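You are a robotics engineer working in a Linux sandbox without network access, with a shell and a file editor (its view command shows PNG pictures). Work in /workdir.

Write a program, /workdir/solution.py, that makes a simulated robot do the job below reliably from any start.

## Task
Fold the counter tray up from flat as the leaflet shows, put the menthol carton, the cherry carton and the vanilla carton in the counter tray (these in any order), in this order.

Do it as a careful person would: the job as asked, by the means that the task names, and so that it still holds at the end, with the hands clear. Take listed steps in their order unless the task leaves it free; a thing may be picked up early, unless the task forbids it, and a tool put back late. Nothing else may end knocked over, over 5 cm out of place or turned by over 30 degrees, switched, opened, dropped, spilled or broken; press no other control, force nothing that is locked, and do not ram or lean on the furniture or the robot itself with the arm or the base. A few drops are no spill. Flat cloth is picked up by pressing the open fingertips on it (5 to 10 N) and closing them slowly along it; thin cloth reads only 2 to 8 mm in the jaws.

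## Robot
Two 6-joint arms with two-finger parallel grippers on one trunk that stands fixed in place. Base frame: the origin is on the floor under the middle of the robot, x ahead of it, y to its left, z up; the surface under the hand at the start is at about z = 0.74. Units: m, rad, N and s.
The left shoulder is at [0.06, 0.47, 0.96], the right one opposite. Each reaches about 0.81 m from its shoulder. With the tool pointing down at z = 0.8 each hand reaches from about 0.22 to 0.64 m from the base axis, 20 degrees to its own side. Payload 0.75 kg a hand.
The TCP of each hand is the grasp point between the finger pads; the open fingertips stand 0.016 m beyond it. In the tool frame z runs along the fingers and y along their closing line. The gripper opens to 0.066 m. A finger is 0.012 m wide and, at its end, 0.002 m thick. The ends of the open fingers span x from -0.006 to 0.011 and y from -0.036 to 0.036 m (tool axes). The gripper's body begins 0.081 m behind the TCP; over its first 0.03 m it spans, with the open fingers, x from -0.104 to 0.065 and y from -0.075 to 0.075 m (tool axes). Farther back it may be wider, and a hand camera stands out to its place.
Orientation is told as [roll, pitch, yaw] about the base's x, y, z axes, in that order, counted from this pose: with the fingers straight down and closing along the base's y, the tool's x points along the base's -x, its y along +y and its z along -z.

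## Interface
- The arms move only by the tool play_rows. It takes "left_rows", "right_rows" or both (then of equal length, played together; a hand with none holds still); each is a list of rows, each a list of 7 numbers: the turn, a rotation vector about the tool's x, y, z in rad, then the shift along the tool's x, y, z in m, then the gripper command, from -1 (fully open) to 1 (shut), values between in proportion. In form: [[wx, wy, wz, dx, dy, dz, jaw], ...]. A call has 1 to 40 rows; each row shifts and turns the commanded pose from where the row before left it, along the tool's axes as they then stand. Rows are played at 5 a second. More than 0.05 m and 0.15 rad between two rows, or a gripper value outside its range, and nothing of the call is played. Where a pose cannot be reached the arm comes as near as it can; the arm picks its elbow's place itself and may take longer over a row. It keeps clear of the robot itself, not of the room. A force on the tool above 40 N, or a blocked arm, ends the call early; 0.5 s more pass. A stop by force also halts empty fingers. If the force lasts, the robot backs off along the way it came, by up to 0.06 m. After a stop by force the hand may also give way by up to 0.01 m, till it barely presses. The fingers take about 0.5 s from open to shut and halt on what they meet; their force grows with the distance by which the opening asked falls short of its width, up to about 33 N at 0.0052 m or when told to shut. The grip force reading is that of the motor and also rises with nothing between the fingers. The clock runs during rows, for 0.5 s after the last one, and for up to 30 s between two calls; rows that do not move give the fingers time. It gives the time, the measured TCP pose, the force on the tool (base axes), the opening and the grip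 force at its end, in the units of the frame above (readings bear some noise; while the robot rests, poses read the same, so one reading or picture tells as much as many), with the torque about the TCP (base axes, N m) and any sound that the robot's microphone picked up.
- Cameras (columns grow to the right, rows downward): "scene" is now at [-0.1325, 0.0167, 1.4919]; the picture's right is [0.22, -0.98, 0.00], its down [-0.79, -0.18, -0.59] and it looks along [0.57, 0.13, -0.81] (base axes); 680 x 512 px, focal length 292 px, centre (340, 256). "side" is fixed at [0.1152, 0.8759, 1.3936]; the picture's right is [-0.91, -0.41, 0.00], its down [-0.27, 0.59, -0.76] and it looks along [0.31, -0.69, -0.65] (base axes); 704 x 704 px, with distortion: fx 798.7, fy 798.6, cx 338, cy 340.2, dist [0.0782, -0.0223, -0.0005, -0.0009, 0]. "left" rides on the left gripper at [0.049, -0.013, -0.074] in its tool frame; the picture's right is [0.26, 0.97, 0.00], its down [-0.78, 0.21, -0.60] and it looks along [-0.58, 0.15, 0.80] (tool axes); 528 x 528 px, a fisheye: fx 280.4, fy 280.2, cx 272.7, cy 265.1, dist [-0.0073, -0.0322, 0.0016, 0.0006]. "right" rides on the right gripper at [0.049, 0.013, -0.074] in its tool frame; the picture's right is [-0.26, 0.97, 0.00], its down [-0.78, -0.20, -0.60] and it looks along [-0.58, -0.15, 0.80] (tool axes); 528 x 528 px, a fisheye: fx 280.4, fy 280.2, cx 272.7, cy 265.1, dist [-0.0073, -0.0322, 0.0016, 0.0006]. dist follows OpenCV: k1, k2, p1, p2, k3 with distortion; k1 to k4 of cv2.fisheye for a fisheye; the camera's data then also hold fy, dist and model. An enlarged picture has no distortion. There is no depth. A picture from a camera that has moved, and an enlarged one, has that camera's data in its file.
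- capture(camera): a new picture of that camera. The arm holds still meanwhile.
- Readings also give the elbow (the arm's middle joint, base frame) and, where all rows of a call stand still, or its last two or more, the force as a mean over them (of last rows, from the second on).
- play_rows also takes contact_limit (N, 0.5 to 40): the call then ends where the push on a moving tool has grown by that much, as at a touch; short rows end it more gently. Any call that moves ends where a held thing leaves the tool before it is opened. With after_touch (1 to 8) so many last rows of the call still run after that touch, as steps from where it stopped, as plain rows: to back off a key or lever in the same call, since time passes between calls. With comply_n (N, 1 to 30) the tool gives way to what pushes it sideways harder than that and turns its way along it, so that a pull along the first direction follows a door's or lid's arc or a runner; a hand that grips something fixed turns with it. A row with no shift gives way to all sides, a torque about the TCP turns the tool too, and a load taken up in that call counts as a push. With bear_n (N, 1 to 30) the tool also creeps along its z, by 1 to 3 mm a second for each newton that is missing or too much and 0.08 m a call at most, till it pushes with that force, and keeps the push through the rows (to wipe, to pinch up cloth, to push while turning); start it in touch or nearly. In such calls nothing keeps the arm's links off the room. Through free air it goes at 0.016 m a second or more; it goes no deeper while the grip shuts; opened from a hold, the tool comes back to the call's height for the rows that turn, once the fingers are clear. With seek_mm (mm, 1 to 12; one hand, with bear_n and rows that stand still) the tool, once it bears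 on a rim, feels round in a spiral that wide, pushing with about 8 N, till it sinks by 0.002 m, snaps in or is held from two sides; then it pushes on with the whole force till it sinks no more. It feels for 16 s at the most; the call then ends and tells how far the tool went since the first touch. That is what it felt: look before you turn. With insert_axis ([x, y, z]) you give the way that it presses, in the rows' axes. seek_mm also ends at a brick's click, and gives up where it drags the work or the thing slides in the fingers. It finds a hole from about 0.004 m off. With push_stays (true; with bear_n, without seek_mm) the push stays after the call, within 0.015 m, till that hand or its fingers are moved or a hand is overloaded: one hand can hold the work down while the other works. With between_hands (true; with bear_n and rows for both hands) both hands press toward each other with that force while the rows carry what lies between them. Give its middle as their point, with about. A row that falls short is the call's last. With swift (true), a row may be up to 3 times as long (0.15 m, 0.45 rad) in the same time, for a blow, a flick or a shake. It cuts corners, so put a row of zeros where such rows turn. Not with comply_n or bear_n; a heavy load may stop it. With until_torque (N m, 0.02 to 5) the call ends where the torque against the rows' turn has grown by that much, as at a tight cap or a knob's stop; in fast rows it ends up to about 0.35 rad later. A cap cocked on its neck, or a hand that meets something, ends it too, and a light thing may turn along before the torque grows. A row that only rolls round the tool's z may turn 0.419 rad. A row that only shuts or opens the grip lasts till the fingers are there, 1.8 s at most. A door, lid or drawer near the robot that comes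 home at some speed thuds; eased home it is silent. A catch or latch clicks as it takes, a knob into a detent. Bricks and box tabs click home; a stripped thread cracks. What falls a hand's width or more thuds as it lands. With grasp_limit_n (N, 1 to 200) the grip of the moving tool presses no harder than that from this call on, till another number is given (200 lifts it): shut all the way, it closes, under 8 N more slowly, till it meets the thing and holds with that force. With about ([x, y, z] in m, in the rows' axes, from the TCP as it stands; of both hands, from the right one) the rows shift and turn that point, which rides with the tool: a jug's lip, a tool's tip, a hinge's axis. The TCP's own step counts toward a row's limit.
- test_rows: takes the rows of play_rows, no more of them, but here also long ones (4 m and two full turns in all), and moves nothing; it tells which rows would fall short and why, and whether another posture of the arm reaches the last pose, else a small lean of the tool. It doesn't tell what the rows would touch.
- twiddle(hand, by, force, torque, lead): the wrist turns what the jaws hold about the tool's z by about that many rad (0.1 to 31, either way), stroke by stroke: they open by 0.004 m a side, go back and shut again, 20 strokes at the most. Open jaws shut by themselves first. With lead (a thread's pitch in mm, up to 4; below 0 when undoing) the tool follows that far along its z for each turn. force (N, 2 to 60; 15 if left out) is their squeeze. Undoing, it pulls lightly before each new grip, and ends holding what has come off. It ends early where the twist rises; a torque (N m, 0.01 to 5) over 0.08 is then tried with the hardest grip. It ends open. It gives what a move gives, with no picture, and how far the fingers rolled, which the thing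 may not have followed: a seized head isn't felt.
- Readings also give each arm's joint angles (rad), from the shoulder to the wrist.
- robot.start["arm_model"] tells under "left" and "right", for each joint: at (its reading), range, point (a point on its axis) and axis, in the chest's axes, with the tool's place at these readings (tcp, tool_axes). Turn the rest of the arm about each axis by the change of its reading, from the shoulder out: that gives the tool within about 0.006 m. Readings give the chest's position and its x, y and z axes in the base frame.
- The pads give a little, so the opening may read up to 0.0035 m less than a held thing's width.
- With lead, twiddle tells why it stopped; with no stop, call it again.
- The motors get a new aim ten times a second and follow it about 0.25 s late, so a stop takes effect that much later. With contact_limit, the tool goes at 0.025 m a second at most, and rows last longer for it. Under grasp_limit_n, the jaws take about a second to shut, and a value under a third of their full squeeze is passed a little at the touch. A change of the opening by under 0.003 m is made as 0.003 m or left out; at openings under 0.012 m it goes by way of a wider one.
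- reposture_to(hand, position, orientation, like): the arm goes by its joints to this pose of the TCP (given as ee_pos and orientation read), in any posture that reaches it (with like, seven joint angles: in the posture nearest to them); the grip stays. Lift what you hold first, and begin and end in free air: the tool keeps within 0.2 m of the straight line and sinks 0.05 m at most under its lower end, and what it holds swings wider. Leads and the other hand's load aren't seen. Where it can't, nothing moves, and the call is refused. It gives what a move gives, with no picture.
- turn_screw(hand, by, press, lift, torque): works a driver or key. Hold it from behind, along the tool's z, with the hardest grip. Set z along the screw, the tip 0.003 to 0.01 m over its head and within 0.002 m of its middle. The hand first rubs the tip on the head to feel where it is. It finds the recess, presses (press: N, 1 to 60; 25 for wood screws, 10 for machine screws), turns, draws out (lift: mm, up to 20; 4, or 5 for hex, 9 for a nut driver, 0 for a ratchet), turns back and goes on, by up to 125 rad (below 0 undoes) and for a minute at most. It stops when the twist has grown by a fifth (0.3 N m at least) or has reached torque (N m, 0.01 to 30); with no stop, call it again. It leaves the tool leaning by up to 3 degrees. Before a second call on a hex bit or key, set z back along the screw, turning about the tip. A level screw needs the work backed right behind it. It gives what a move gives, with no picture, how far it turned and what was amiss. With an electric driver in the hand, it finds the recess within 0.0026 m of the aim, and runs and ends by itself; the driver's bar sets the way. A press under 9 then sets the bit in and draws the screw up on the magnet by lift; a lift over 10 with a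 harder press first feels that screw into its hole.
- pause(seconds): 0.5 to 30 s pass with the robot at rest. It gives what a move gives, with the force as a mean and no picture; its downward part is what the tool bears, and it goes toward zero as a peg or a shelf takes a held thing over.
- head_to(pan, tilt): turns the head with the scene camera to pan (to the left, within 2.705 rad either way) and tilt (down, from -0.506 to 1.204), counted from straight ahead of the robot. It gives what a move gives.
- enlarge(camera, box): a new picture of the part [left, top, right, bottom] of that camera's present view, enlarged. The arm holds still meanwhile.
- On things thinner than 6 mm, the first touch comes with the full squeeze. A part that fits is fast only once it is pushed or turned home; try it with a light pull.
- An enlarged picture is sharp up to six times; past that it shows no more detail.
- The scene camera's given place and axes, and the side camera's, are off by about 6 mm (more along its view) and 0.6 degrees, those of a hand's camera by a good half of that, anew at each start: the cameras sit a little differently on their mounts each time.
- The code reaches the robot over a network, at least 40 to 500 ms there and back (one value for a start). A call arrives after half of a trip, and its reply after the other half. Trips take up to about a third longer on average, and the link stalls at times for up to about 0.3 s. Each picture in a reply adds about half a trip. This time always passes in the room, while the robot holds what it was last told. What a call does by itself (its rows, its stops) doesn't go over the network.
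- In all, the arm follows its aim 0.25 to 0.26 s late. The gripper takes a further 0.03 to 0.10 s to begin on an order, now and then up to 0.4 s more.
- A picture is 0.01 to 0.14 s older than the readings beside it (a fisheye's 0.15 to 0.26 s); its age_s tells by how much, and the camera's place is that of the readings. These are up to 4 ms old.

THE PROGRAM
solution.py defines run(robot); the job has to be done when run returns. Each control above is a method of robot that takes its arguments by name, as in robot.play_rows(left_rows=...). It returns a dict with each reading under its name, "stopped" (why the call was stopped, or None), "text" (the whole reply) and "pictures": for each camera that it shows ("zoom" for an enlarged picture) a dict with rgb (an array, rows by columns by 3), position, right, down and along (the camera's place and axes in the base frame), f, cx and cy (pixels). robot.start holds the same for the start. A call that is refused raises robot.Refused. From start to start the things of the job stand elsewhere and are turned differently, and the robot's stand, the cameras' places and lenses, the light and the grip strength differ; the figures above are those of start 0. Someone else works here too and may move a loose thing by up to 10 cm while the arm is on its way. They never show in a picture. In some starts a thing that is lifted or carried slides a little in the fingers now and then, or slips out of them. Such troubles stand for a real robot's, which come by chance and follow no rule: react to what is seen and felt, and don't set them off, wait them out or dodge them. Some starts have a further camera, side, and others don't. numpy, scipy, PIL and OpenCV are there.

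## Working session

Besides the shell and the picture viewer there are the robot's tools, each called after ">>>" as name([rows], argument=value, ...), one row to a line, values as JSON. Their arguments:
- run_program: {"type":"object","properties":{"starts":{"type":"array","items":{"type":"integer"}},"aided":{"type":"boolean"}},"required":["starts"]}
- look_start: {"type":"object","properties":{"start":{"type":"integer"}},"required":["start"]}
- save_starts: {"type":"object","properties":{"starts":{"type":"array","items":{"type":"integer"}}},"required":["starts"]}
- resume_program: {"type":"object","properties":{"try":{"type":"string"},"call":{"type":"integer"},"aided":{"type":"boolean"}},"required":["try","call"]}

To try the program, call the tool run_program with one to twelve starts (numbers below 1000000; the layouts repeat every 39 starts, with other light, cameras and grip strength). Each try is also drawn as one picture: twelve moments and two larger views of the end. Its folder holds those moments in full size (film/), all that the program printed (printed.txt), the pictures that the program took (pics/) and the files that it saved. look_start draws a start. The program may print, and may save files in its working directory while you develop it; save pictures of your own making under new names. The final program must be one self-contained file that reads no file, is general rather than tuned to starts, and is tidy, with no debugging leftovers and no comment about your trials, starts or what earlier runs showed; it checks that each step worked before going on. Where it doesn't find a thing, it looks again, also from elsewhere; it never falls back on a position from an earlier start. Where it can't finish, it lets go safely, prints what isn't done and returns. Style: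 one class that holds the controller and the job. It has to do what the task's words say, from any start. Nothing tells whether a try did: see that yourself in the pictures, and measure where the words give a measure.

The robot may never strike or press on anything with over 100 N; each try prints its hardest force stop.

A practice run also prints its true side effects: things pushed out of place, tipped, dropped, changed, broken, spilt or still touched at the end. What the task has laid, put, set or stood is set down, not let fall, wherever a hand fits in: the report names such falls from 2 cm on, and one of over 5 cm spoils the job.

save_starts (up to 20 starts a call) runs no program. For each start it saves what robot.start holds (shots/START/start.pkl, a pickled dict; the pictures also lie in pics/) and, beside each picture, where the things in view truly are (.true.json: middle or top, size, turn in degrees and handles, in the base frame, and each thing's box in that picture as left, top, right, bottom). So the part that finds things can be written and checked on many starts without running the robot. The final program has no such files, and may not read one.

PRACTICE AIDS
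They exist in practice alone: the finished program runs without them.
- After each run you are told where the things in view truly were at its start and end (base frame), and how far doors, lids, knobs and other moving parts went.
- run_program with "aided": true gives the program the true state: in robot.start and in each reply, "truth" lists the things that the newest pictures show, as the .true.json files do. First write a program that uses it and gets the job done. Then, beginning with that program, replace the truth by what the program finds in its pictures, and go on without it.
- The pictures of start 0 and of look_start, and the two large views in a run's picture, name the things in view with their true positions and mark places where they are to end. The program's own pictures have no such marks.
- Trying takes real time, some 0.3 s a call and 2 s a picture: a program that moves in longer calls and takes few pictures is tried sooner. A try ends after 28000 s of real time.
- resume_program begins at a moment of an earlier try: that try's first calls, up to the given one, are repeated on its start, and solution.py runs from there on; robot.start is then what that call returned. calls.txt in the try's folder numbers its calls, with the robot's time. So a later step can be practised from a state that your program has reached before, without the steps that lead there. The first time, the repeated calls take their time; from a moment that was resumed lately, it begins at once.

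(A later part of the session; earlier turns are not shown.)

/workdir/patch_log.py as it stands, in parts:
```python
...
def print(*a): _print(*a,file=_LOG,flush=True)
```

```bash
cd /workdir && cat ctl.py ops.py e29.py mk.py patch_log.py
```

```text
from scipy.optimize import least_squares
Z=np.array([0,0,1.]); TABLE=0.74
def grav(h,q):
    def E(q):
        p,R,e,w=fk(h,q); return 9.81*(0.8*e[2]*0.6+0.9*(e[2]+w[2])/2+0.9*(w+0.085*R[:,2]-0.012*R[:,0])[2])
    e0=E(q); return np.array([(E(q+d*1e-6)-e0)/1e-6 for d in np.eye(6)])
def jac(h,q):
    p,R,_,_=fk(h,q); J=[]
    for d in np.eye(6):
        p2,R2,_,_=fk(h,q+d*1e-6); W=R2@R.T; J.append(np.r_[p2-p,W[2,1],W[0,2],W[1,0]]/1e-6)
    return np.array(J).T
def finger_edges(gap):
    P=[];T=[];N=[]; y=gap/2
    for sg in(-1,1):
        for p0,d,ts,n in (((.008,y+.0021,.01575),(.204,.422,-1),np.linspace(.003,.028,12),(0,1,0)),((.008,y,.01575),(-.0098,0,0),np.linspace(.2,.8,5),(0,-1,0)),((-.0018,y,.01575),(-.352,.096,-1),np.linspace(.004,.05,12),(0,-1,0))):
            for k in ts: P.append((np.array(p0)+k*np.array(d))*[1,sg,1]); T.append(unit(d)*[1,sg,1]); N.append(np.array(n)*[1,sg,1])
    return np.array(P),np.array(T),np.array(N)
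def fit_mount(pic,gap,c,Rc):
    P,T,N=finger_edges(gap); L=cv2.GaussianBlur(pic['rgb'].astype('f4').max(2),(0,0),0.7); x=np.zeros(6)
    px=lambda P,x:proj(pic,(P-c-x[:3])@(rv(x[3:])@Rc))
    Pi=np.zeros((6,6)); Pi[:3,:3]=Rc@np.diag(1/np.array([.003,.003,.006])**2)@Rc.T; Pi[3:,3:]=np.eye(3)/.004**2
    for rg in (25,20,12,8,4,3):
        uv=px(P,x); t=px(P+T*1e-4,x)-uv; t/=np.linalg.norm(t,axis=1)[:,None]; n=np.c_[t[:,1],-t[:,0]]; n*=np.sign(((px(P+N*1e-4,x)-uv)*n).sum(1))[:,None]
        s=np.arange(-rg-3,rg+3.1,0.5); a=np.nan_to_num(samp(L,uv[:,None]+s[None,:,None]*n[:,None]))
        g=(a[:,8:-4]-a[:,4:-8])*(a[:,:-12]<75); ss=s[6:-6]; k=np.clip(g.argmax(1),2,len(ss)-3); i=np.arange(len(k))
        ww=np.stack([g[i,k+d] for d in range(-2,3)],1); ww=np.maximum(ww-0.6*ww.max(1,keepdims=True),0)+1e-9
        tg=uv+(ss[k]+0.5*(ww*np.arange(-2,3)).sum(1)/ww.sum(1))[:,None]*n; ok=g[i,k]>15; sc=max(0.5,rg/8)
        for it in range(3):
            res=lambda x:((px(P,x)-tg)*n).sum(1)/sc
            r=res(x); J=np.column_stack([(res(x+d*1e-6)-r)/1e-6 for d in np.eye(6)]); w=ok/(1+r*r)
            H=J.T@(J*w[:,None])+Pi; x=x-np.linalg.solve(H,J.T@(w*r)+Pi@x)
    return x,H,int((ok&(np.abs(r)<2)).sum())
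class Stop(Exception): pass
class Arm:
    def __init__(s,h,start):
        s.h=h; s.off=np.zeros(6); s.mx=np.zeros(6); s.jaw=-1.
        p,R=np.array(start[h+'_ee_pos']),rpy2R(start[h+'_orientation']); c,Rc=cam_of(start['pictures'][h])
        s.mount=(R.T@(c-p),R.T@Rc); s.read(start); s.qc=s.q.copy(); s.qd=s.q.copy()
        s.bias=np.array([[0,0,0,3,2,-2],[0]*6],float).T*1e-3
        s.cov=np.array([np.diag([a,b])**2 for a,b in zip((2,3,3,3,3,4),(1,2,1.5,1,1,1))])*1e-6
    def read(s,r):
        h=s.h; s.rp,s.rR=np.array(r[h+'_ee_pos']),rpy2R(r[h+'_orientation']); s.q=ik(h,s.rp,s.rR); s.gap=r[h+'_finger_gap']; s.F=np.array(r[h+'_force']); s.grip=r[h+'_finger_force']
    def pose(s,q=None): return fk(s.h,(s.q if q is None else q)+s.off)[:2]
    def want(s): return s.pose(s.qd)
    def cam(s,q=None,off=None,mx=None):
        mx=s.mx if mx is None else mx
        p,R=fk(s.h,(s.q if q is None else q)+(s.off if off is None else off))[:2]
        return p+R@(s.mount[0]+mx[:3]),R@rv(mx[3:])@s.mount[1]
    def band(s,q,tau=0):
        G=grav(s.h,q)+tau
        return (np.array([7,2.8,2.2,9,8,30])*G)*1e-3+s.bias[:,0],(np.array([3,10,3,3,4,3])+np.array([1,1.3,1.1,1,1,0])*np.abs(G))*1e-3+s.bias[:,1]
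    def plan(s,path,free):
        q=(s.q if free else s.qd).copy(); qc=s.qc.copy(); rows=[]; s.run=np.zeros(6); s.travel=0
        for p,R,jaw,*ex in path:
            qd=ik(s.h,p,R)
            if qd is None: raise Stop('out of reach %s %s'%(s.h,p))
            qd=qd-s.off; tau=jac(s.h,qd).T@np.r_[ex[0],np.cross(ex[1]-p,ex[0])] if ex else np.zeros(6)
            c,f=s.band(qd,tau); d=qd-q; d=np.where(np.abs(d)>4e-4,d,(tau-getattr(s,'tau',0))*1e-3*(np.abs(tau-getattr(s,'tau',0))>0.4)); s.tau=tau; mv=np.abs(d)>4e-4; s.travel+=np.abs(d).max()
            s.run=np.where(mv,np.where(d*s.run>0,s.run+d,d),s.run)
            q=np.where(mv,qd,q); qn=np.where(mv,qd+c+np.sign(d)*f,np.clip(qc,q+c-f,q+c+f))
            if (qn>QHI).any() or (qn<QLO).any(): print('LIMIT',s.h,qn); qn=np.clip(qn,QLO,QHI)
            rows.append((qn,jaw)); qc=qn
        s.qd=qd
        return rows
    def learn(s):
        c,f=s.band(s.q); e=s.qc-s.q; s.res=e-c-np.sign(s.run)*f
        for j in range(6):
            s.cov[j,0,0]+=min(s.travel,1)*0.003**2
            if abs(s.run[j])>0.012 and abs(s.res[j])<0.02:
                a=np.array([1,np.sign(s.run[j])]); k=s.cov[j]@a/(a@s.cov[j]@a+0.002**2); s.bias[j]+=k*s.res[j]; s.cov[j]-=np.outer(k,a@s.cov[j])
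def lin(a,b,jaw,step=0.03,astep=0.11,n=None):
    w=logR(a[1].T@b[1]); n=n or max(1,int(np.ceil(max(np.linalg.norm(b[0]-a[0])/step,np.linalg.norm(w)/astep))))
    return [(a[0]+(b[0]-a[0])*k/n,a[1]@rv(w*k/n),jaw) for k in range(1,n+1)]
def jaw_of(gap): return float(np.clip(1-2*gap/0.066,-1,1))
def tcp(tip,R,y=0.): return np.asarray(tip)-R@[0.003,y,0.01575]
class Ctl:
    def __init__(s,robot,state=None):
        s.r=robot; s.truth=robot.start.get('truth'); s.last=robot.start
        s.n=0
        if state:
            s.__dict__.update(state); s.arm={}
            for h,d in state['arm'].items(): s.arm[h]=Arm.__new__(Arm); s.arm[h].__dict__.update(d)
            return
        s.pics={c:{**p,'rgb':np.zeros(p['rgb'].shape[:2]+(0,))} for c,p in robot.start['pictures'].items()}
        s.arm={h:Arm(h,robot.start) for h in SG}; s.views=[]; s.mfit={}
        for h,a in s.arm.items():
            x,H,n=fit_mount(robot.start['pictures'][h],a.gap,*a.mount); a.mx=x; s.mfit[h]=(x,np.linalg.cholesky(H).T); print('mount',h,np.round(x*1e3,1),n)
        for h,a in s.arm.items():
            p=np.array([0.34,-0.25*SG[h],1.02]); a.qc=ik(h,p,R0)
            s.upd(robot.reposture_to(hand=h,position=p.tolist(),orientation=[0,0,0],like=np.insert(a.qc,2,0).tolist())); a.qd=a.q.copy()
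    def mark(s,tag): s.save(f'state_{tag}.pkl'); print('MARK',tag,s.n)
    def save(s,name='state.pkl'):
        d={k:v for k,v in s.__dict__.items() if k not in('r','truth','last','arm')}; d['arm']={h:a.__dict__ for h,a in s.arm.items()}; pickle.dump(d,open(name,'wb'))
    def upd(s,r):
        s.n+=1
        if 'left_ee_pos' in r:
            s.last=r
            for a in s.arm.values(): a.read(r)
        s.truth=r.get('truth')
        for l in r['text'].split('\n'):
            if not l.startswith(('t:','left_','right_','chest','head pan','left joints allow','right joints allow','taken','stops so far')) and 'times; it has' not in l: print('   >>',l)
        return r
    def play(s,paths,free=True,**kw):
        n=max(len(v) for v in paths.values()); P={h:s.arm[h].plan(list(v)+[v[-1]]*(n-len(v)),free) for h,v in paths.items()}
        rows={h:[] for h in P}; prev={h:s.arm[h].qc for h in P}
        for k in range(n):
            A={h:fk(h,prev[h])[:2] for h in P}; B={h:fk(h,P[h][k][0])[:2] for h in P}; m=max(len(lin(A[h],B[h],0,0.049,0.148)) for h in P)
            for h in P:
                p,R=A[h]
                for p2,R2,j in lin(A[h],B[h],P[h][k][1],n=m): rows[h].append([*map(float,logR(R.T@R2)),*map(float,R.T@(p2-p)),float(j)]); p,R=p2,R2
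                prev[h]=P[h][k][0]; s.arm[h].jaw=P[h][k][1]
        for h in P: s.arm[h].qc=prev[h]
        for i in range(0,len(rows[h]),40):
            r=s.upd(s.r.play_rows(**{h+'_rows':rr[i:i+40] for h,rr in rows.items()},**kw))
            if r['stopped']:
                for h in P: a=s.arm[h]; a.qc=a.q.copy(); a.qd=a.q.copy(); a.tau=0
                return r
        if free:
            for h in P: s.arm[h].learn()
        return r
    def to(s,h,p=None,R=None,jaw=None,step=0.03,astep=0.11,n=None):
        a=s.arm[h]; w=a.want(); return lin(w,(w[0] if p is None else np.asarray(p,float),w[1] if R is None else R),a.jaw if jaw is None else jaw,step,astep,n)
    def jto(s,h,p,R,jaw=None):
        a=s.arm[h]; q0=a.qd+a.off; q1=ik(h,p,R); n=int(np.ceil(np.abs(q1-q0).max()/0.09))+1; w=a.want()[0]
        return [(w+(p-w)*k/n,fk(h,q0+(q1-q0)*k/n)[1],a.jaw if jaw is None else jaw) for k in range(1,n+1)]
    def go(s,h,p=None,R=None,jaw=None,step=0.03,astep=0.11,n=None,free=True,**kw): return s.play({h:s.to(h,p,R,jaw,step,astep,n)},free,**kw)
    def cap(s,c): return s.upd(s.r.capture(camera=c))['pictures'][c]
    def zoom(s,c,box): return s.upd(s.r.enlarge(camera=c,box=[int(b) for b in box]))['pictures']['zoom']
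    thing=Bot.thing; angles=Bot.angles; zoom_at=Bot.zoom_at
    def show(s,tag,hs=SG):
        o=f'{tag} t={s.last["t"]}'
        for h in hs:
            a=s.arm[h]; p,R=a.pose(); c,C=a.want(); tip=s.loc(p+R@[0.003,0,0.01575])*1e3
            o+=f' | {h[0]} tip={np.round(tip,1)} e={np.round((p-c)*1000,1)} a={np.degrees(np.linalg.norm(logR(R@C.T))):.1f} F={a.F} g={a.gap*1e3:.1f} {a.grip}'
        print(o)
    def W(s,u,v,z): return np.array([s.tray[0],s.tray[1],TABLE])+Rz(s.tray[2])@[u,v,z]
    def D(s,u,v,z): return Rz(s.tray[2])@[u,v,z]
    def loc(s,p): return Rz(s.tray[2]).T@(p-s.W(0,0,0))
    def view(s,h):
        pic=s.cap(h); a=s.arm[h]; c,Rc=a.cam(); T=Rz(s.tray[2])
        c2,R2,n,med,sd=fit_flat(pic,s.loc(c),T.T@Rc); print('view',h,n,round(med,2),np.round((c2-s.loc(c))*1e3,1))
        if n>90: s.views.append((h,a.q.copy(),c2,R2))
    def solve(s):
        def f(x):
            o=[]; T=Rz(x[26]); C=np.array([x[24],x[25],TABLE])
            for h,q,c,Rc in s.views:
                k=12*(h=='right'); p,R=s.arm[h].cam(q,x[k:k+6],x[k+6:k+12]); o+=[*(T.T@(p-C)-c)/0.001,*logR(T.T@R@Rc.T)/0.004]
            for k,h in zip((0,12),SG): o+=[*x[k:k+6]/np.array([.015,.015,.015,.04,.04,.04]),*s.mfit[h][1]@(x[k+6:k+12]-s.mfit[h][0])]
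            return np.r_[o,(x[24:]-s.tray)/0.02]
        r=least_squares(f,np.r_[np.concatenate([np.r_[a.off,a.mx] for a in s.arm.values()]),s.tray]); x=r.x
        for k,a in zip((0,12),s.arm.values()): a.off=x[k:k+6]; a.mx=x[k+6:k+12]; print('off',np.round(np.degrees(a.off),2),np.round(a.mx*1e3,1))
        s.tray=x[24:]; print('tray',s.tray,'res',np.round(r.fun[:6*len(s.views)].reshape(-1,6).std(0),2))
    def calibrate(s):
        t=s.thing('counter tray'); s.tray=np.array([*t['centre'][:2],np.radians(t['yaw'])%np.pi])
        for u,v,z,yaw,tilt in ((0.15,0,0.13,0,0.1),(0.14,0.03,0.09,0.8,0.3),(0.15,-0.03,0.1,1.6,0.1),(0.15,0.03,0.1,-0.5,0.3)):
            s.play({h:s.jto(h,s.W(-SG[h]*u,v,z),Rx(SG[h]*tilt)@Rz(SG[h]*yaw)@R0) for h in SG}); s.show('cal')
            for h in SG: s.view(h)
            s.solve()
    def touch(s,h,z,n=0,step=0.001):
        """lower until the hand stops following"""
        a=s.arm[h]; p=a.want()[0]; F0=a.F[2]
        for i in range(15):
            s.go(h,p-Z*step*(i+1),free=False); s.show('  touch',[h])
            if a.F[2]-F0>z: return
    def press(s,h,tip,R,F,y=0.,jaw=None):
        a=s.arm[h]; s.go(h,tcp(tip+Z*0.008,R,y),R,jaw,step=0.012)
        s.go(h,tcp(tip-Z*0.003,R,y),R,step=0.004,free=False); s.show('  touch',[h])
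        a.qd=a.q.copy(); p,R=a.pose(); pt=p+R@[0.003,y,0.01575]
        s.play({h:[(p,R,a.jaw,-Z*F*k,pt) for k in (0.5,1)]},free=False); s.show('  press',[h])
        return pt
    def tray_now(s):
        t=s.thing('counter tray'); return np.array([*t['centre'][:2],np.radians(t['yaw'])%np.pi])

def run(robot):
    try: job(Ctl(robot,STATE))
    except Stop as e: print('STOP',e)

def look(b,tag,hs=SG,at=(0,0.02,0.03),half=0.2,pic=False):
    b.show(tag,hs)
    if pic=='side': b.zoom_at('side',b.W(*at),half)
    elif pic: b.cap(pic)
    print('     ',' '.join(w for w in b.angles().split() if not w.endswith(('=0','=-0'))))
def lean(b,du,dv,y):
    return frame(-b.D(np.tan(np.radians(du)),np.tan(np.radians(dv)),1),b.D(*y))
def tipzoom(b,h,y,half=40):
    a=b.arm[h]; pic=b.pics[h]; c,Rc=a.mount; uv=proj(pic,((np.array([[0.003,y,0.01575]])-c-a.mx[:3])@(rv(a.mx[3:])@Rc)))[0]
    return b.zoom(h,[uv[0]-half,uv[1]-half,uv[0]+half,uv[1]+half])
def peek(b,h,P,half=45):
    c,Rc=b.arm[h].cam(); uv=proj(b.pics[h],((np.array([P])-c)@Rc))[0]
    return b.zoom(h,[uv[0]-half,uv[1]-half,uv[0]+half,uv[1]+half])
def resync(b):
    b.play({h:b.to(h,b.arm[h].want()[0]+Z*0.05) for h in SG})
    for h,a in b.arm.items():
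        a.qc=a.q.copy(); p,R=fk(h,a.qc)[:2]
        b.upd(b.r.reposture_to(hand=h,position=p.tolist(),orientation=R2rpy(R).tolist(),like=np.insert(a.qc,2,0).tolist())); a.qd=a.q.copy(); a.tau=0
VC=0.0614; LW=0.0536
def D_(x): return np.radians(x)
def tool(b,out,a,side=0,cam=None):
    """fingers close along out; body leans outward by a deg and toward cam by side deg; D405 toward cam"""
    out=b.D(*out); cam=b.D(*cam); a=D_(a); z=-(out*np.sin(a)+Z*np.cos(a)); y=out*np.cos(a)-Z*np.sin(a)
    sy=1 if np.cross(y,z)@cam<0 else -1
    z=z*np.cos(D_(side))-cam*np.sin(D_(side))
    return frame(z,sy*y),sy
def jaws(b,h,val,n=1,**kw):
    b.arm[h].jaw=val; return b.upd(b.r.play_rows(**{h+'_rows':[[0,0,0,0,0,0,float(val)]]*n},**kw))
def press(b,h,tip,R,F,y=0.):
    a=b.arm[h]; b.go(h,tcp(tip+Z*0.009,R,y),R,step=0.012); b.go(h,tcp(tip-Z*0.002,R,y),R,step=0.004,free=False)
    a.qd=a.q.copy(); p,R=a.pose(); pt=p+R@[0.003,y,0.01575]; f=F
    for i in range(3):
        b.play({h:[(p,R,a.jaw,-Z*f*k,pt) for k in ((0.5,1) if i==0 else (1,))]},free=False); b.show('  press',[h])
        if a.F[2]>F-2: break
        f+=F-a.F[2]
    return pt,f
def wall(b,sv,h1,h2):
    s1,s2=-SG[h1],-SG[h2]; u1,u2=s1*0.065,s2*0.085; out=(0,sv,0); A=b.arm[h1]; B=b.arm[h2]
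    R1,y1=tool(b,out,-2.3,0,(s1,0,0)); a2=16; sd=8; R2,y2=tool(b,out,a2,sd,(s2,0,0)); g=0.04
    def P(v,z,g=g): return (tcp(b.W(u2,sv*v,z),R2,y2*g/2),R2,jaw_of(g))
    tip=b.W(u1,sv*0.053,0.003)
    b.play({h1:b.jto(h1,tcp(tip+Z*0.06,R1,-y1*.033),R1,-1),h2:b.jto(h2,*P(0.124,0.06))})
    b.play({h2:b.to(h2,P(0.124,0.018)[0],step=0.012)})
    pt,f=press(b,h1,tip,R1,24,-y1*.033)
    jaws(b,h1,1,2,grasp_limit_n=9); look(b,'closed')
    g1=A.gap; p,R=A.pose(); A.qd=A.q.copy(); piv=p+R@[0.003,-y1*g1/2,0.01575]
    b.play({h1:[(tcp(piv,R,-y1*g1/2),R,1,-Z*f,piv) for R in [tool(b,out,x,0,(s1,0,0))[0] for x in np.linspace(-2.3,-17,7)[1:]]]},free=False); look(b,'tilted',pic='side')
    b.mark(f'tilt{sv}'); b.tray=b.tray_now()
    b.play({h2:[P(0.123,0.012),P(0.121,0.008),P(0.115,0.008),P(0.110,0.008)]},free=False,grasp_limit_n=200); look(b,'under')
    jaws(b,h1,jaw_of(min(0.066,g1+0.004)),2,grasp_limit_n=200); look(b,'let go')
    r=0.047; p=8
    for x in (20,35,50):
        b.play({h2:[P(VC+r*np.cos(D_(y)),0.003+r*np.sin(D_(y))) for y in np.linspace(p,x,4)[1:]]},free=False); p=x; look(b,f'lift {x}')
    b.mark(f'lift{sv}')
    def C(a,rho=0.02,g=0,F=0):
        R=tool(b,out,a,sd,(s2,0,0))[0]; t=b.W(u2,sv*(VC+rho*np.sin(D_(a))),0.003+rho*np.cos(D_(a))); return (tcp(t,R),R,jaw_of(g),-Z*F,t)
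    p0=B.want()[0]; p1=C(a2)[0]
    b.play({h2:[(p0+(p1-p0)*k,R2,jaw_of(g*(1-0.5*k))) for k in (.25,.5,.75,1)]+[C(a2,g=0.012),C(a2),C(a2)]},free=False); look(b,'fork',pic='side')
    b.play({h1:b.to(h1,A.want()[0]+Z*0.09,step=0.02)+[(b.W(s1*0.2,0,0.14),R1,-1)]}); look(b,'holder off'); b.mark(f'fork{sv}')
    p=a2
    for x in (0,-15,-30,-42):
        b.play({h2:[C(y,F=6) for y in np.linspace(p,x,4)[1:]]},free=False); p=x; look(b,f'over {x}',[h2],pic='side' if x==-42 else 0)
    b.play({h2:[C(y) for y in np.linspace(p,15,10)[1:]]+[C(15,g=0.025)]*2+[C(15,r_,0.025) for r_ in (.04,.06,.08,.1)]},free=False); look(b,'done',[h2],pic='side')
    b.tray=b.tray_now(); b.mark(f'wall{sv}')
def local(b,h,apply=True):
    a=b.arm[h]
    if not hasattr(a,'off0'): a.off0=a.off.copy()
    pic=b.cap(h); c,Rc=a.cam(off=a.off0); T=Rz(b.tray[2]); dbg=[]
    c2,R2,n,med,sd=fit_flat(pic,b.loc(c),T.T@Rc,dbg=dbg); cv2.imwrite(f'fit{b.n}.png',dbg[0])
    p,R=fk(h,a.q+a.off0)[:2]; W=T@R2@Rc.T; w=logR(W); d=b.W(*c2)+W@(p-c)-p
    print('local',h,n,round(med,2),'d',np.round(d*1e3,1),'w',np.round(np.degrees(w),2),'sd',np.round(sd*1e3,1))
    if not apply or n<40: return
    J=jac(h,a.q+a.off0); S=np.diag([1,1,1,.1,.1,.1]); A=S@J
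    a.off=a.off0+np.linalg.solve(A.T@A+1e-5*np.eye(6),A.T@S@np.array([0,0,d[2],w[0],w[1],0]))
    c,Rc=a.cam(); yaw=logR(Rc@R2.T)[2]; b.tray=np.r_[(c-Rz(yaw)@c2)[:2],yaw]
def hold(b,h,pt,Rs,y,f,jaw,**kw):
    return b.play({h:[(tcp(pt,R,y),R,jaw,-Z*f,pt) for R in Rs]},free=False,**kw)
def pinch(b,h,u,sv,vin,th0,steps,first=False,P=22,low=0.055,far=False):
    a=b.arm[h]; out=(0,sv,0); T=lambda th:tool(b,out,-th,0,(SG[h],0,0))[0]; sy=tool(b,out,0,0,(SG[h],0,0))[1]; yi=-sy*0.033
    tip=lambda z:b.W(u,sv*vin,0.003+z)
    if far: b.play({h:b.jto(h,tcp(tip(0.06),T(th0),yi),T(th0),-1)})
    if first: b.go(h,tcp(tip(0.025),T(th0),yi),T(th0),-1,step=0.012); local(b,h)
    pt,f=press(b,h,tip(0),T(th0),P,yi)
    N0=steps[0][1]; jaws(b,h,1,2,grasp_limit_n=N0); look(b,'closed',[h])
    t0=th0; ok=True
    for th,N in steps:
        yi=-sy*(a.gap/2+0.002); p,R=a.pose(); pt=p+R@[0.003,yi,0.01575] if th==steps[0][0] or low<0.05 else pt
        hold(b,h,pt,[T(x) for x in np.linspace(t0,th,4)[1:]],yi,f,1,**({'grasp_limit_n':N} if N!=N0 else {})); t0=th; N0=N; look(b,f'tilt {th}',[h])
        if a.gap<low: ok=False; break
    if ok: b.zoom_at('side',b.W(u,sv*0.06,0.03),0.15)
    p,R=a.pose(); a.qd=a.q.copy(); j=jaw_of(min(a.gap+0.004,0.066))
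    b.play({h:[(p+Z*0.002,R,j),(p+Z*0.004,R,j),(p+Z*0.004,R,-1),(p+Z*0.004,R,-1)]+lin((p+Z*0.004,R),(p+Z*0.05,T(0)),-1,astep=0.08)},grasp_limit_n=200,free=False); look(b,'up',[h])
    return ok
def feas(h,path,m=0.06):
    for p,R,*_ in path:
        q=ik(h,p,R)
        if q is None or (q>QHI-m).any() or (q<QLO+m).any() or q[4]<0.15: return False
    return True
def sidelean(h,fun,opts=(0,5,10,15,20,25,30,35,40)):
    for s in opts:
        if feas(h,fun(s)): print('side lean',h,s); return s
    raise Stop('no lean '+h)
def holder(b,h,u,v,P,y=(0,1,0),a=0):
    inw=(SG[h],0,0); T=lambda s:tool(b,y,a,-s,inw)[0]
    s=sidelean(h,lambda s:[(tcp(b.W(u,v,z),T(s)),T(s)) for z in (0,0.05)]); R=T(s)
    b.play({h:b.jto(h,tcp(b.W(u,v,0.06),R),R,0.98)})
    pt,f=press(b,h,b.W(u,v,0.003),R,P); p,R=b.arm[h].want()
    return lambda F=np.zeros(3):(p,R,0.98,-Z*f+F,pt)
def e2(b,u,v,z): return b.W(u,v,z)
def nearwall(b,hp,hh,u):
    a=b.arm[hp]; out=(0,1,0); inw=(SG[hp],0,0); g=0.046; sy=tool(b,out,0,0,inw)[1]; T=lambda al,s=0:tool(b,out,al,-s,inw)[0]; LE=0.1764
    dirv=lambda x:b.D(0,np.cos(D_(x)),np.sin(D_(x))); jw=jaw_of(g)
    b.play({hp:b.jto(hp,tcp(b.W(u,0.121,0.06),T(10),sy*g/2),T(10),jw)})
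    b.go(hp,tcp(b.W(u,0.121,0.025),T(10),sy*g/2),step=0.012); local(b,hp)
    H=holder(b,hh,u,-0.074,21)
    b.go(hp,tcp(b.W(u,0.120,0.008),T(10),sy*g/2),step=0.012); b.go(hp,tcp(b.W(u,0.120,-0.002),T(10),sy*g/2),step=0.004,free=False); look(b,'beside')
    a.qd=a.q.copy(); p0,R=a.pose(); z0=b.loc(p0+R@[0.003,sy*g/2,0.01575])[2]; C=b.W(u,-VC,z0+0.0003)
    def fold(psi,chi,s,F=0,gap=0.,jaw=1):
        R=T(90-chi,s); t=b.W(u,-VC,z0+0.0015)+dirv(psi)*2*VC+dirv(chi)*0.017; return (tcp(t,R,sy*gap/2),R,jaw,-Z*F,t)
    S=sidelean(hp,lambda s:[fold(0,112,s),fold(0,75,s),fold(45,50,s)])
    def P(psi,r,N,Tn,al=10,d=0,s=0):
        R=T(al,s); e=C+dirv(psi)*r; t=e+R[:,2]*d; return (tcp(t,R,sy*(g/2+0.096*d)),R,jw,-N*dirv(psi)+Tn*dirv(psi+90),e)
    N=7; V=b.D(0,1,0)
    b.play({hp:[P(0,LE+.003,0,0),P(0,LE,0,-1),P(0,LE-.001,N/2,-1),P(0,LE-.002,N,-1),P(0,LE-.002,N,0)],hh:[H(),H(),H(V*N/4),H(V*N/2)]},free=False); look(b,'push')
    I=np.interp; p=0
    def L(x): n=I(x,[0,14,30],[N,N,0]); return P(x,LE-0.002*n/N,n,min(2.5,x*.2),I(x,[0,8,45],[10,10,40]),I(x,[0,20,45],[0,0,.037]),I(x,[0,15,45],[0,0,S]))
    for x in (5,12,20,32,45):
        xs=np.linspace(p,x,int((x-p)/2)+2)[1:]
        b.play({hp:[L(y) for y in xs],hh:[H(V*I(y,[0,14,30],[N,N,0])/2) for y in xs]},free=False); p=x; look(b,f'lift {x}',pic='side' if x in(20,45) else 0)
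    b.mark('lifted')
    b.play({hp:[fold(45,50,S,0,x,jaw_of(x)) if 0 else (tcp(fold(45,47,S)[4],T(43,S),sy*(x/2-0.0015)),T(43,S),jaw_of(x)) for x in (0.036,0.026,0.016,0.006)]+[fold(45,47,S)]*3},free=False); look(b,'fork',pic='side')
    B=b.arm[hh]; p,R=B.want(); b.play({hh:[(p+Z*0.002,R,0.98)]+lin((p,R),(p+Z*0.03+V*-0.015,R),0.98,0.012)},free=False); b.go(hh,b.W(-SG[hh]*0.15,-0.06,0.2)); look(b,'holder off')
    p=(45,47)
    for x in ((25,60),(0,75),(0,95),(0,112)):
        b.play({hp:[fold(*y,S,I(y[1],[50,130],[2,9])) for y in np.linspace(p,x,7)[1:]]},free=False); p=x; look(b,f'fold {x}',[hp],pic='side' if x[1] in(75,112) else 0)
    b.play({hp:[fold(0,y,S,2) for y in np.linspace(112,66,10)[1:]]+[fold(0,66,S,jaw=jaw_of(0.024))]*2},free=False)
    b.go(hp,a.want()[0]+dirv(66)*0.06,step=0.015); look(b,'done',[hp],pic='side')
def job(b):
    nearwall(b,'right','left',0.03); b.mark('near')
import sys,base64,pickle,glob
# mk.py exp.py [run-prefix tag]
src=''.join(open(f).read() for f in ('patch_log.py','lib0.py','kin.py','vis0.py','ctl.py','ops.py',sys.argv[1]))
st='None'
if len(sys.argv)>2:
    d=glob.glob(f'runs/{sys.argv[2]}*')[0]; raw=open(f'{d}/state_{sys.argv[3]}.pkl','rb').read(); print(d,'call',pickle.loads(raw)['n'])
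    st=f'pickle.loads(__import__("base64").b64decode({base64.b64encode(raw)!r}))'
open('solution.py','w').write(src+f'\nSTATE={st}\n')
_LOG=open('log.txt','w')
_print=print
def print(*a): _print(*a,file=_LOG,flush=True)
```

View /workdir/start0/pics/000_side.png

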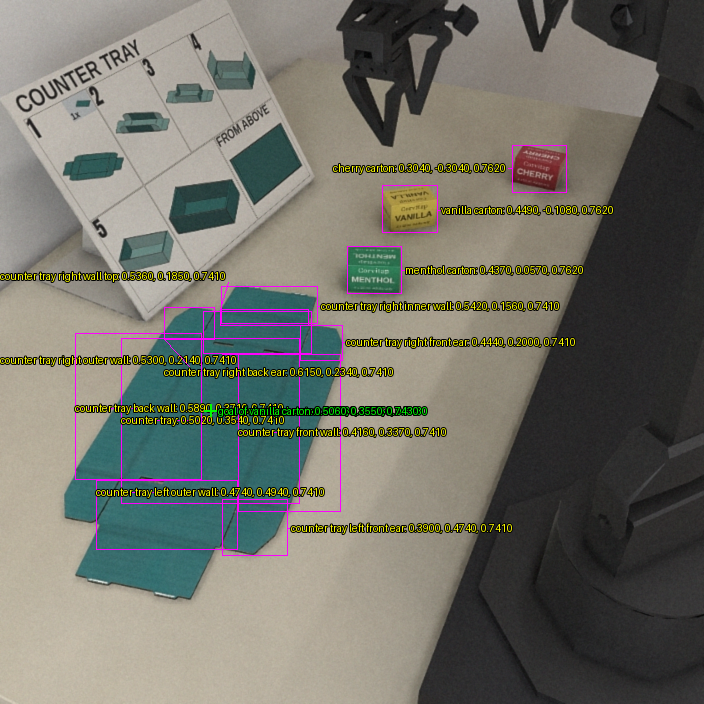

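```bash
cd /workdir && ls runs | tail -5; cat runs/042*/log.txt | tail -40; ls v; cat shots/33/pics/*scene*.true.json | head -80
```

```text
038_start33
039_start33
040_start33
041_start33
042_start33
local right 132 0.04 d [-1.4 -5.1 -2.1] w [-0.29  0.35  0.29] sd [0.6 0.2 0.4 1.7 1.3 0.9]
side lean left 0
  press t=31.7 | l tip=[ 29.8 -74.3   4.8] e=[-0.1  0.  -0. ] a=0.1 F=[-4.   5.3 13.1] g=0.0 18.1
  press t=32.6 | l tip=[ 29.7 -74.3   4.7] e=[-0.1 -0.1 -0.1] a=0.1 F=[ 1.9 -1.7 21.4] g=0.0 17.1
beside t=34.9 | l tip=[ 29.7 -74.4   4.6] e=[-0.  -0.1 -0.2] a=0.2 F=[ 1.1 -1.1 21.2] g=0.0 17.9 | r tip=[29.7 97.4  6. ] e=[ 0.1 -0.2  4. ] a=0.3 F=[ -7.2 -17.6   8.6] g=46.2 0.1
      [0.384, 0.013, 0.742] yaw 88.0 tilt 0
side lean right 15
push t=36.5 | l tip=[ 29.7 -74.4   4.7] e=[-0.1 -0.2 -0.1] a=0.4 F=[-1.8  7.  19. ] g=0.0 17.7 | r tip=[30.  90.6  7.6] e=[-0.1  0.1  1.1] a=0.4 F=[-10.2  -3.   -4.4] g=47.8 4.0
      [0.384, 0.013, 0.742] yaw 88.0 tilt 0
lift 5 t=37.8 | l tip=[ 29.7 -74.6   4.7] e=[ 0.1 -0.2 -0.1] a=0.5 F=[-2.1  7.2 19. ] g=0.0 17.7 | r tip=[30.1 90.1 20.9] e=[-0.2  0.2 -0.8] a=0.7 F=[-9.1 -1.5 -4.8] g=47.5 3.7
      [0.384, 0.014, 0.746] yaw 88.0 tilt 4 bw=1 fw=4
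   >> right hand out of reach, approached as far as the arm can: row 1 (row 1: the arm would meet the other arm; short by 0.005 m and 0.0 rad)
lift 12 t=38.7 | l tip=[ 29.8 -74.6   4.7] e=[ 0.1 -0.1 -0.1] a=0.4 F=[-2.4  7.1 19.8] g=0.0 17.9 | r tip=[30.  89.7 21.3] e=[ -1.8   0.1 -22.5] a=3.8 F=[-8.4  1.9 -5. ] g=47.8 4.0
      [0.384, 0.014, 0.746] yaw 88.0 tilt 4 bw=1 fw=4
   >> right hand out of reach, approached as far as the arm can: row 1 (row 1: the arm would meet the other arm; short by 0.005 m and 0.017 rad)
lift 20 t=39.6 | l tip=[ 29.8 -74.6   4.7] e=[ 0.1 -0.1 -0.1] a=0.4 F=[-1.8  7.  18.9] g=0.0 18.3 | r tip=[30.3 89.7 22. ] e=[ -5.3   1.1 -47.6] a=10.6 F=[-7.8  0.7 -5.4] g=47.8 3.8
      [0.384, 0.014, 0.746] yaw 88.0 tilt 5 bw=1 fw=5
   >> right hand out of reach, approached as far as the arm can: row 1 (row 1: the arm would meet the other arm; short by 0.003 m and 0.035 rad)
lift 32 t=40.7 | l tip=[ 29.8 -74.6   4.7] e=[ 0.1 -0.1 -0.1] a=0.4 F=[-0.9  6.  20.1] g=0.0 17.8 | r tip=[30.3 89.7 22.7] e=[-26.3   0.6 -68.5] a=21.8 F=[-8.1  0.8 -5.2] g=47.8 4.8
      [0.384, 0.014, 0.747] yaw 88.0 tilt 5 bw=1 fw=5
   >> right hand out of reach, approached as far as the arm can: row 1 (row 1: the arm would meet the other arm; short by 0.005 m and 0.035 rad)
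lift 45 t=41.5 | l tip=[ 29.8 -74.7   4.6] e=[ 0.2 -0.1 -0.2] a=0.4 F=[-1.3  5.5 19. ] g=0.0 17.6 | r tip=[30.3 89.6 23.1] e=[-61.9  -3.9 -90.5] a=34.1 F=[-8.3  1.  -4.9] g=47.8 4.4
      [0.384, 0.014, 0.747] yaw 88.0 tilt 5 bw=1 fw=5
MARK lifted 32
fork t=43.9 | l tip=[ 30.  -74.6   4.7] e=[ 0.2  0.1 -0.1] a=0.4 F=[-0.8  4.8 20.7] g=0.0 18.0 | r tip=[ 12.  110.7  11.5] e=[-66.5 -12.2 -87.9] a=34.3 F=[ 5.1 14.3 -4.7] g=0.0 18.6
      [0.385, 0.014, 0.742] yaw 88.0 tilt 0 bw=1 row=1
holder off t=47.8 | l tip=[147.8 -57.7 185.4] e=[-2.5 -5.1  1.2] a=0.7 F=[ 9.5 -7.1  0. ] g=0.0 17.9 | r tip=[ 11.8 111.4  12.2] e=[-67.2 -12.4 -87.2] a=34.3 F=[ 3.9 10.9 -4.1] g=0.0 19.0
      [0.384, 0.014, 0.741] yaw 88.0 tilt 0 bw=1 row=1
fold (25, 60) t=49.7 | r tip=[ 18.1 143.3  10.2] e=[-77.1  -6.6 -58.1] a=32.9 F=[-0.5 -1.5 -0.1] g=0.0 19.0
      [0.384, 0.014, 0.741] yaw 88.0 tilt 0 bw=1 row=1
   >> right hand out of reach, approached as far as the arm can: row 5 (row 5: the arm would meet the robot's body; short by 0.009 m and 0.052 rad)
fold (0, 75) t=51.3 | r tip=[ 17.9 165.9  -2.2] e=[-93.4  -7.  -22.1] a=27.9 F=[1.6 2.3 6.6] g=0.0 19.2
      [0.384, 0.014, 0.741] yaw 88.0 tilt 0 bw=1 row=1
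fold (0, 95) t=53.4 | r tip=[ 13.8 170.3  -7.7] e=[-103.8  -11.2  -30.6] a=29.2 F=[-11.6 -19.4  10.9] g=0.0 18.8
      [0.384, 0.014, 0.741] yaw 88.0 tilt 0 bw=1 row=1
fold (0, 112) t=55.4 | r tip=[ 17.  171.4  -2.7] e=[-110.7   -8.7  -26.3] a=29.0 F=[-17.  -21.6  19. ] g=0.0 18.7
      [0.386, 0.015, 0.741] yaw 88.0 tilt 0 bw=1
done t=60.0 | r tip=[ 26.2 161.   43.2] e=[-61.6   1.4 -29.7] a=28.7 F=[-0.1 -0.9 -5.2] g=24.0 0.1
      [0.386, 0.015, 0.741] yaw 88.0 tilt 0 bw=1
MARK near 45
a.png
b.png
c.png
{"time_s": 0.0, "things": [{"name": "counter tray", "centre": [0.383, 0.014, 0.741], "size": [0.231, 0.123, 0.003], "yaw": 88.0, "tilt": 0, "foot_top_z": [0.74, 0.743], "box": [281, 283, 359, 320]}, {"name": "menthol carton", "centre": [0.546, 0.413, 0.762], "size": [0.07, 0.044, 0.044], "yaw": -117.0, "tilt": 0, "foot_top_z": [0.74, 0.784], "box": [183, 254, 213, 278]}, {"name": "counter tray inside", "top": [0.379, 0.014, 0.743], "size": [0.187, 0.096], "yaw": 88.0}, {"name": "cherry carton", "centre": [0.604, -0.29, 0.762], "size": [0.07, 0.044, 0.044], "yaw": 134.0, "tilt": 0, "foot_top_z": [0.74, 0.784], "box": [389, 228, 411, 252]}, {"name": "vanilla carton", "centre": [0.396, -0.309, 0.762], "size": [0.07, 0.044, 0.044], "yaw": -142.0, "tilt": 0, "foot_top_z": [0.74, 0.784], "box": [407, 271, 436, 300]}, {"name": "counter tray right wall top", "centre": [0.388, 0.186, 0.741], "moves": "turns", "axis": [1.0, -0.03, 0.0], "pivot": [0.388, 0.183, 0.741], "now": 0.0, "shut_open": [90.0, 0.0], "box": [260, 288, 267, 321]}, {"name": "counter tray right outer wall", "centre": [0.387, 0.156, 0.741], "moves": "turns", "axis": [1.0, -0.03, 0.0], "pivot": [0.386, 0.13, 0.741], "now": 0.0, "shut_open": [90.0, 0.0], "box": [262, 286, 284, 322]}, {"name": "counter tray right inner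 wall", "centre": [0.389, 0.216, 0.741], "handles": [[0.389, 0.234, 0.741]], "moves": "turns", "axis": [1.0, -0.03, 0.0], "pivot": [0.388, 0.189, 0.741], "now": 0.0, "shut_open": [90.0, 0.0], "box": [243, 288, 265, 321]}, {"name": "counter tray right back ear", "centre": [0.3, 0.156, 0.741], "handles": [[0.305, 0.178, 0.741]], "moves": "turns", "axis": [1.0, -0.03, 0.0], "pivot": [0.298, 0.129, 0.741], "now": 0.0, "shut_open": [90.0, 0.0], "box": [261, 321, 282, 336]}, {"name": "counter tray right front ear", "centre": [0.474, 0.151, 0.741], "handles": [[0.47, 0.174, 0.741]], "moves": "turns", "axis": [1.0, -0.03, 0.0], "pivot": [0.475, 0.124, 0.741], "now": 0.0, "shut_open": [90.0, 0.0], "box": [267, 274, 285, 287]}, {"name": "counter tray back wall", "centre": [0.295, 0.016, 0.741], "moves": "turns", "axis": [0.03, 1.0, 0.0], "pivot": [0.322, 0.015, 0.741], "now": 0.0, "shut_open": [90.0, 0.0], "box": [280, 316, 360, 337]}, {"name": "counter tray front wall", "centre": [0.472, 0.012, 0.741], "moves": "turns", "axis": [-0.03, -1.0, 0.0], "pivot": [0.445, 0.012, 0.741], "now": 0.0, "shut_open": [90.0, 0.0], "box": [285, 270, 354, 286]}, {"name": "counter tray left inner wall", "centre": [0.378, -0.188, 0.741], "handles": [[0.378, -0.206, 0.741]], "moves": "turns", "axis": [-1.0, 0.03, 0.0], "pivot": [0.379, -0.162, 0.741], "now": 0.0, "shut_open": [90.0, 0.0], "box": [373, 282, 395, 314]}, {"name": "counter tray left wall top", "centre": [0.379, -0.158, 0.741], "moves": "turns", "axis": [-1.0, 0.03, 0.0], "pivot": [0.379, -0.155, 0.741], "now": 0.0, "shut_open": [90.0, 0.0], "box": [371, 282, 378, 314]}, {"name": "counter tray left outer wall", "centre": [0.38, -0.129, 0.741], "moves": "turns", "axis": [-1.0, 0.03, 0.0], "pivot": [0.38, -0.102, 0.741], "now": 0.0, "shut_open":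 [90.0, 0.0], "box": [354, 281, 377, 316]}, {"name": "counter tray left back ear", "centre": [0.293, -0.123, 0.741], "handles": [[0.296, -0.146, 0.741]], "moves": "turns", "axis": [-1.0, 0.03, 0.0], "pivot": [0.292, -0.096, 0.741], "now": 0.0, "shut_open": [90.0, 0.0], "box": [358, 315, 378, 331]}]}
```

```bash
cd /workdir && cat lay.py ortho.py off.py t1.py mont.py lastrun.sh; python3 -c "
import pickle,numpy as np
P=pickle.load(open('poses.pkl','rb'))
print(type(P)); 
for k in range(39): print(k,np.round(P[k],3),end='; ')"
```

```text
import pickle,cv2,numpy as np
exec(open('lib0.py').read()); exec(open('vis0.py').read())
tiles=[]
for s in range(39):
    d=pickle.load(open(f'shots/{s}/start.pkl','rb')); pic=d['pictures']['scene']; c,Rc=cam_of(pic)
    k=200; X,Y=np.meshgrid(0.9-np.arange(int(0.8*k))/k,0.6-np.arange(int(1.2*k))/k,indexing='ij')
    P=np.c_[X.ravel(),Y.ravel(),np.full(X.size,0.74)]; uv=proj(pic,(P-c)@Rc).reshape(*X.shape,2).astype('f4')
    im=cv2.remap(pic['rgb'][...,::-1].copy(),uv[...,0],uv[...,1],cv2.INTER_LINEAR)
    for x in (0.2,0.3,0.4,0.5,0.6): cv2.line(im,(0,int((0.9-x)*k)),(8 if x!=0.5 else 16,int((0.9-x)*k)),(0,0,255),1); cv2.line(im,(117,int((0.9-x)*k)),(123,int((0.9-x)*k)),(0,0,255),1)
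    cv2.putText(im,str(s),(2,14),0,0.5,(0,255,255),1); tiles.append(im)
tiles.append(tiles[0]*0); tiles+= [tiles[0]*0]*2
cv2.imwrite('v/a.png',np.vstack([np.hstack(tiles[i:i+6]) for i in range(0,42,6)]))
import pickle,cv2,numpy as np
poses=pickle.load(open('poses.pkl','rb'))
out=pickle.load(open('runs/010_start33/out.pkl','rb')); x,y,a=poses[33]
U=np.array([np.cos(a),np.sin(a),0]);V=np.array([-np.sin(a),np.cos(a),0])
pic=out['zoom'][2]
k=5000
s=np.arange(0,0.25*k)/k; t=-np.arange(-0.13*k,0.13*k)/k
S,T=np.meshgrid(s,t); X=np.array([x,y,0.7425])+S[...,None]*U+T[...,None]*V-pic['position']
z=X@pic['along']; u=pic['cx']+pic['f']*(X@pic['right'])/z; v=pic['cy']+pic['f']*(X@pic['down'])/z
im=cv2.remap(pic['rgb'][...,::-1].copy(),u.astype('f4'),v.astype('f4'),cv2.INTER_CUBIC)
im=(255*(im/255.)**0.7).astype('u1')
cv2.imwrite('v/a.png',im)
for f in ('lib0.py','kin.py','vis0.py','ctl.py','ops.py'): exec(open(f).read())
class B(Ctl):
    def __init__(s,tray): s.tray=np.array(tray)
exec(open('off.py').read())
b=B([0.384,0.013,np.radians(88)])
out=(0,1,0); inw=(1,0,0)
dirv=lambda x:b.D(0,np.cos(D_(x)),np.sin(D_(x)))
for u in (0.03,-0.06):
  for s in (0,15,30,40):
    for psi,chi in ((45,50),(0,75),(0,100),(0,135)):
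        R=tool(b,out,90-chi,-s,inw)[0]; t=b.W(u,-VC,0.003)+dirv(psi)*2*VC+dirv(chi)*0.017
        print(u,s,psi,chi,ik('right',tcp(t,R),R))
import sys,cv2,numpy as np,glob
# usage: mont.py dir pattern cols scale [indices]
d,pat,cols,sc=sys.argv[1],sys.argv[2],int(sys.argv[3]),float(sys.argv[4])
import re
fs=sorted([f for f in glob.glob(d+'/pics/*.png') if re.search(pat,f.split('/')[-1])],key=lambda f:int(f.split('/')[-1].split('_')[0]))
if len(sys.argv)>5: fs=[fs[int(i)] for i in sys.argv[5].split(',')]
ims=[]
for f in fs:
    im=cv2.imread(f); im=(255*(im/255.)**0.8).astype('u1'); im=cv2.resize(im,None,fx=sc,fy=sc,interpolation=cv2.INTER_AREA)
    cv2.putText(im,f.split('/')[-1][:-4],(3,14),0,0.5,(0,0,255),1); ims.append(im)
H=max(i.shape[0] for i in ims); W=max(i.shape[1] for i in ims)
ims=[cv2.copyMakeBorder(i,0,H-i.shape[0],0,W-i.shape[1],0) for i in ims]
while len(ims)%cols: ims.append(np.zeros_like(ims[0]))
cv2.imwrite('/workdir/v/a.png',np.vstack([np.hstack(ims[i:i+cols]) for i in range(0,len(ims),cols)]))
print(len(fs))
#!/bin/bash
ls -d /workdir/runs/* | tail -${1:-1}
<class 'dict'>
0 [ 0.502  0.354 -1.374]; 1 [ 0.277  0.052 -1.667]; 2 [ 0.484 -0.003  1.888]; 3 [0.396 0.087 1.589]; 4 [ 0.373 -0.052 -2.03 ]; 5 [0.428 0.083 1.564]; 6 [ 0.454 -0.076  1.217]; 7 [ 0.414 -0.098 -1.749]; 8 [ 0.432 -0.061  1.805]; 9 [ 0.369 -0.022 -1.948]; 10 [ 0.465 -0.06   2.012]; 11 [0.532 0.048 1.497]; 12 [ 0.323  0.044 -2.17 ]; 13 [ 0.386  0.096 -1.701]; 14 [ 0.291 -0.066 -1.231]; 15 [ 0.418 -0.033 -1.064]; 16 [ 0.361 -0.025 -1.956]; 17 [ 0.48   0.045 -1.818]; 18 [ 0.44   0.015 -1.726]; 19 [ 0.452 -0.035  1.085]; 20 [0.301 0.021 1.051]; 21 [ 0.37  -0.042 -1.456]; 22 [ 0.437 -0.113 -1.081]; 23 [ 0.388 -0.103  1.815]; 24 [ 0.356 -0.016 -2.468]; 25 [ 0.514  0.049 -1.881]; 26 [0.307 0.025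 1.579]; 27 [ 0.319  0.015 -1.392]; 28 [ 0.432  0.044 -1.103]; 29 [ 0.372 -0.     1.348]; 30 [ 0.501 -0.033 -1.327]; 31 [ 0.362 -0.005  2.532]; 32 [ 0.449  0.042 -1.616]; 33 [0.383 0.014 1.544]; 34 [ 0.351 -0.113 -1.738]; 35 [ 0.42  -0.008  2.101]; 36 [ 0.408 -0.069 -1.601]; 37 [ 0.308 -0.054  1.827]; 38 [0.398 0.028 1.107]; 
```

```bash
cd /workdir && python3 lay.py && python3 -c "
import cv2; im=cv2.imread('v/a.png'); print(im.shape)"
```

```text
(1120, 1440, 3)
```

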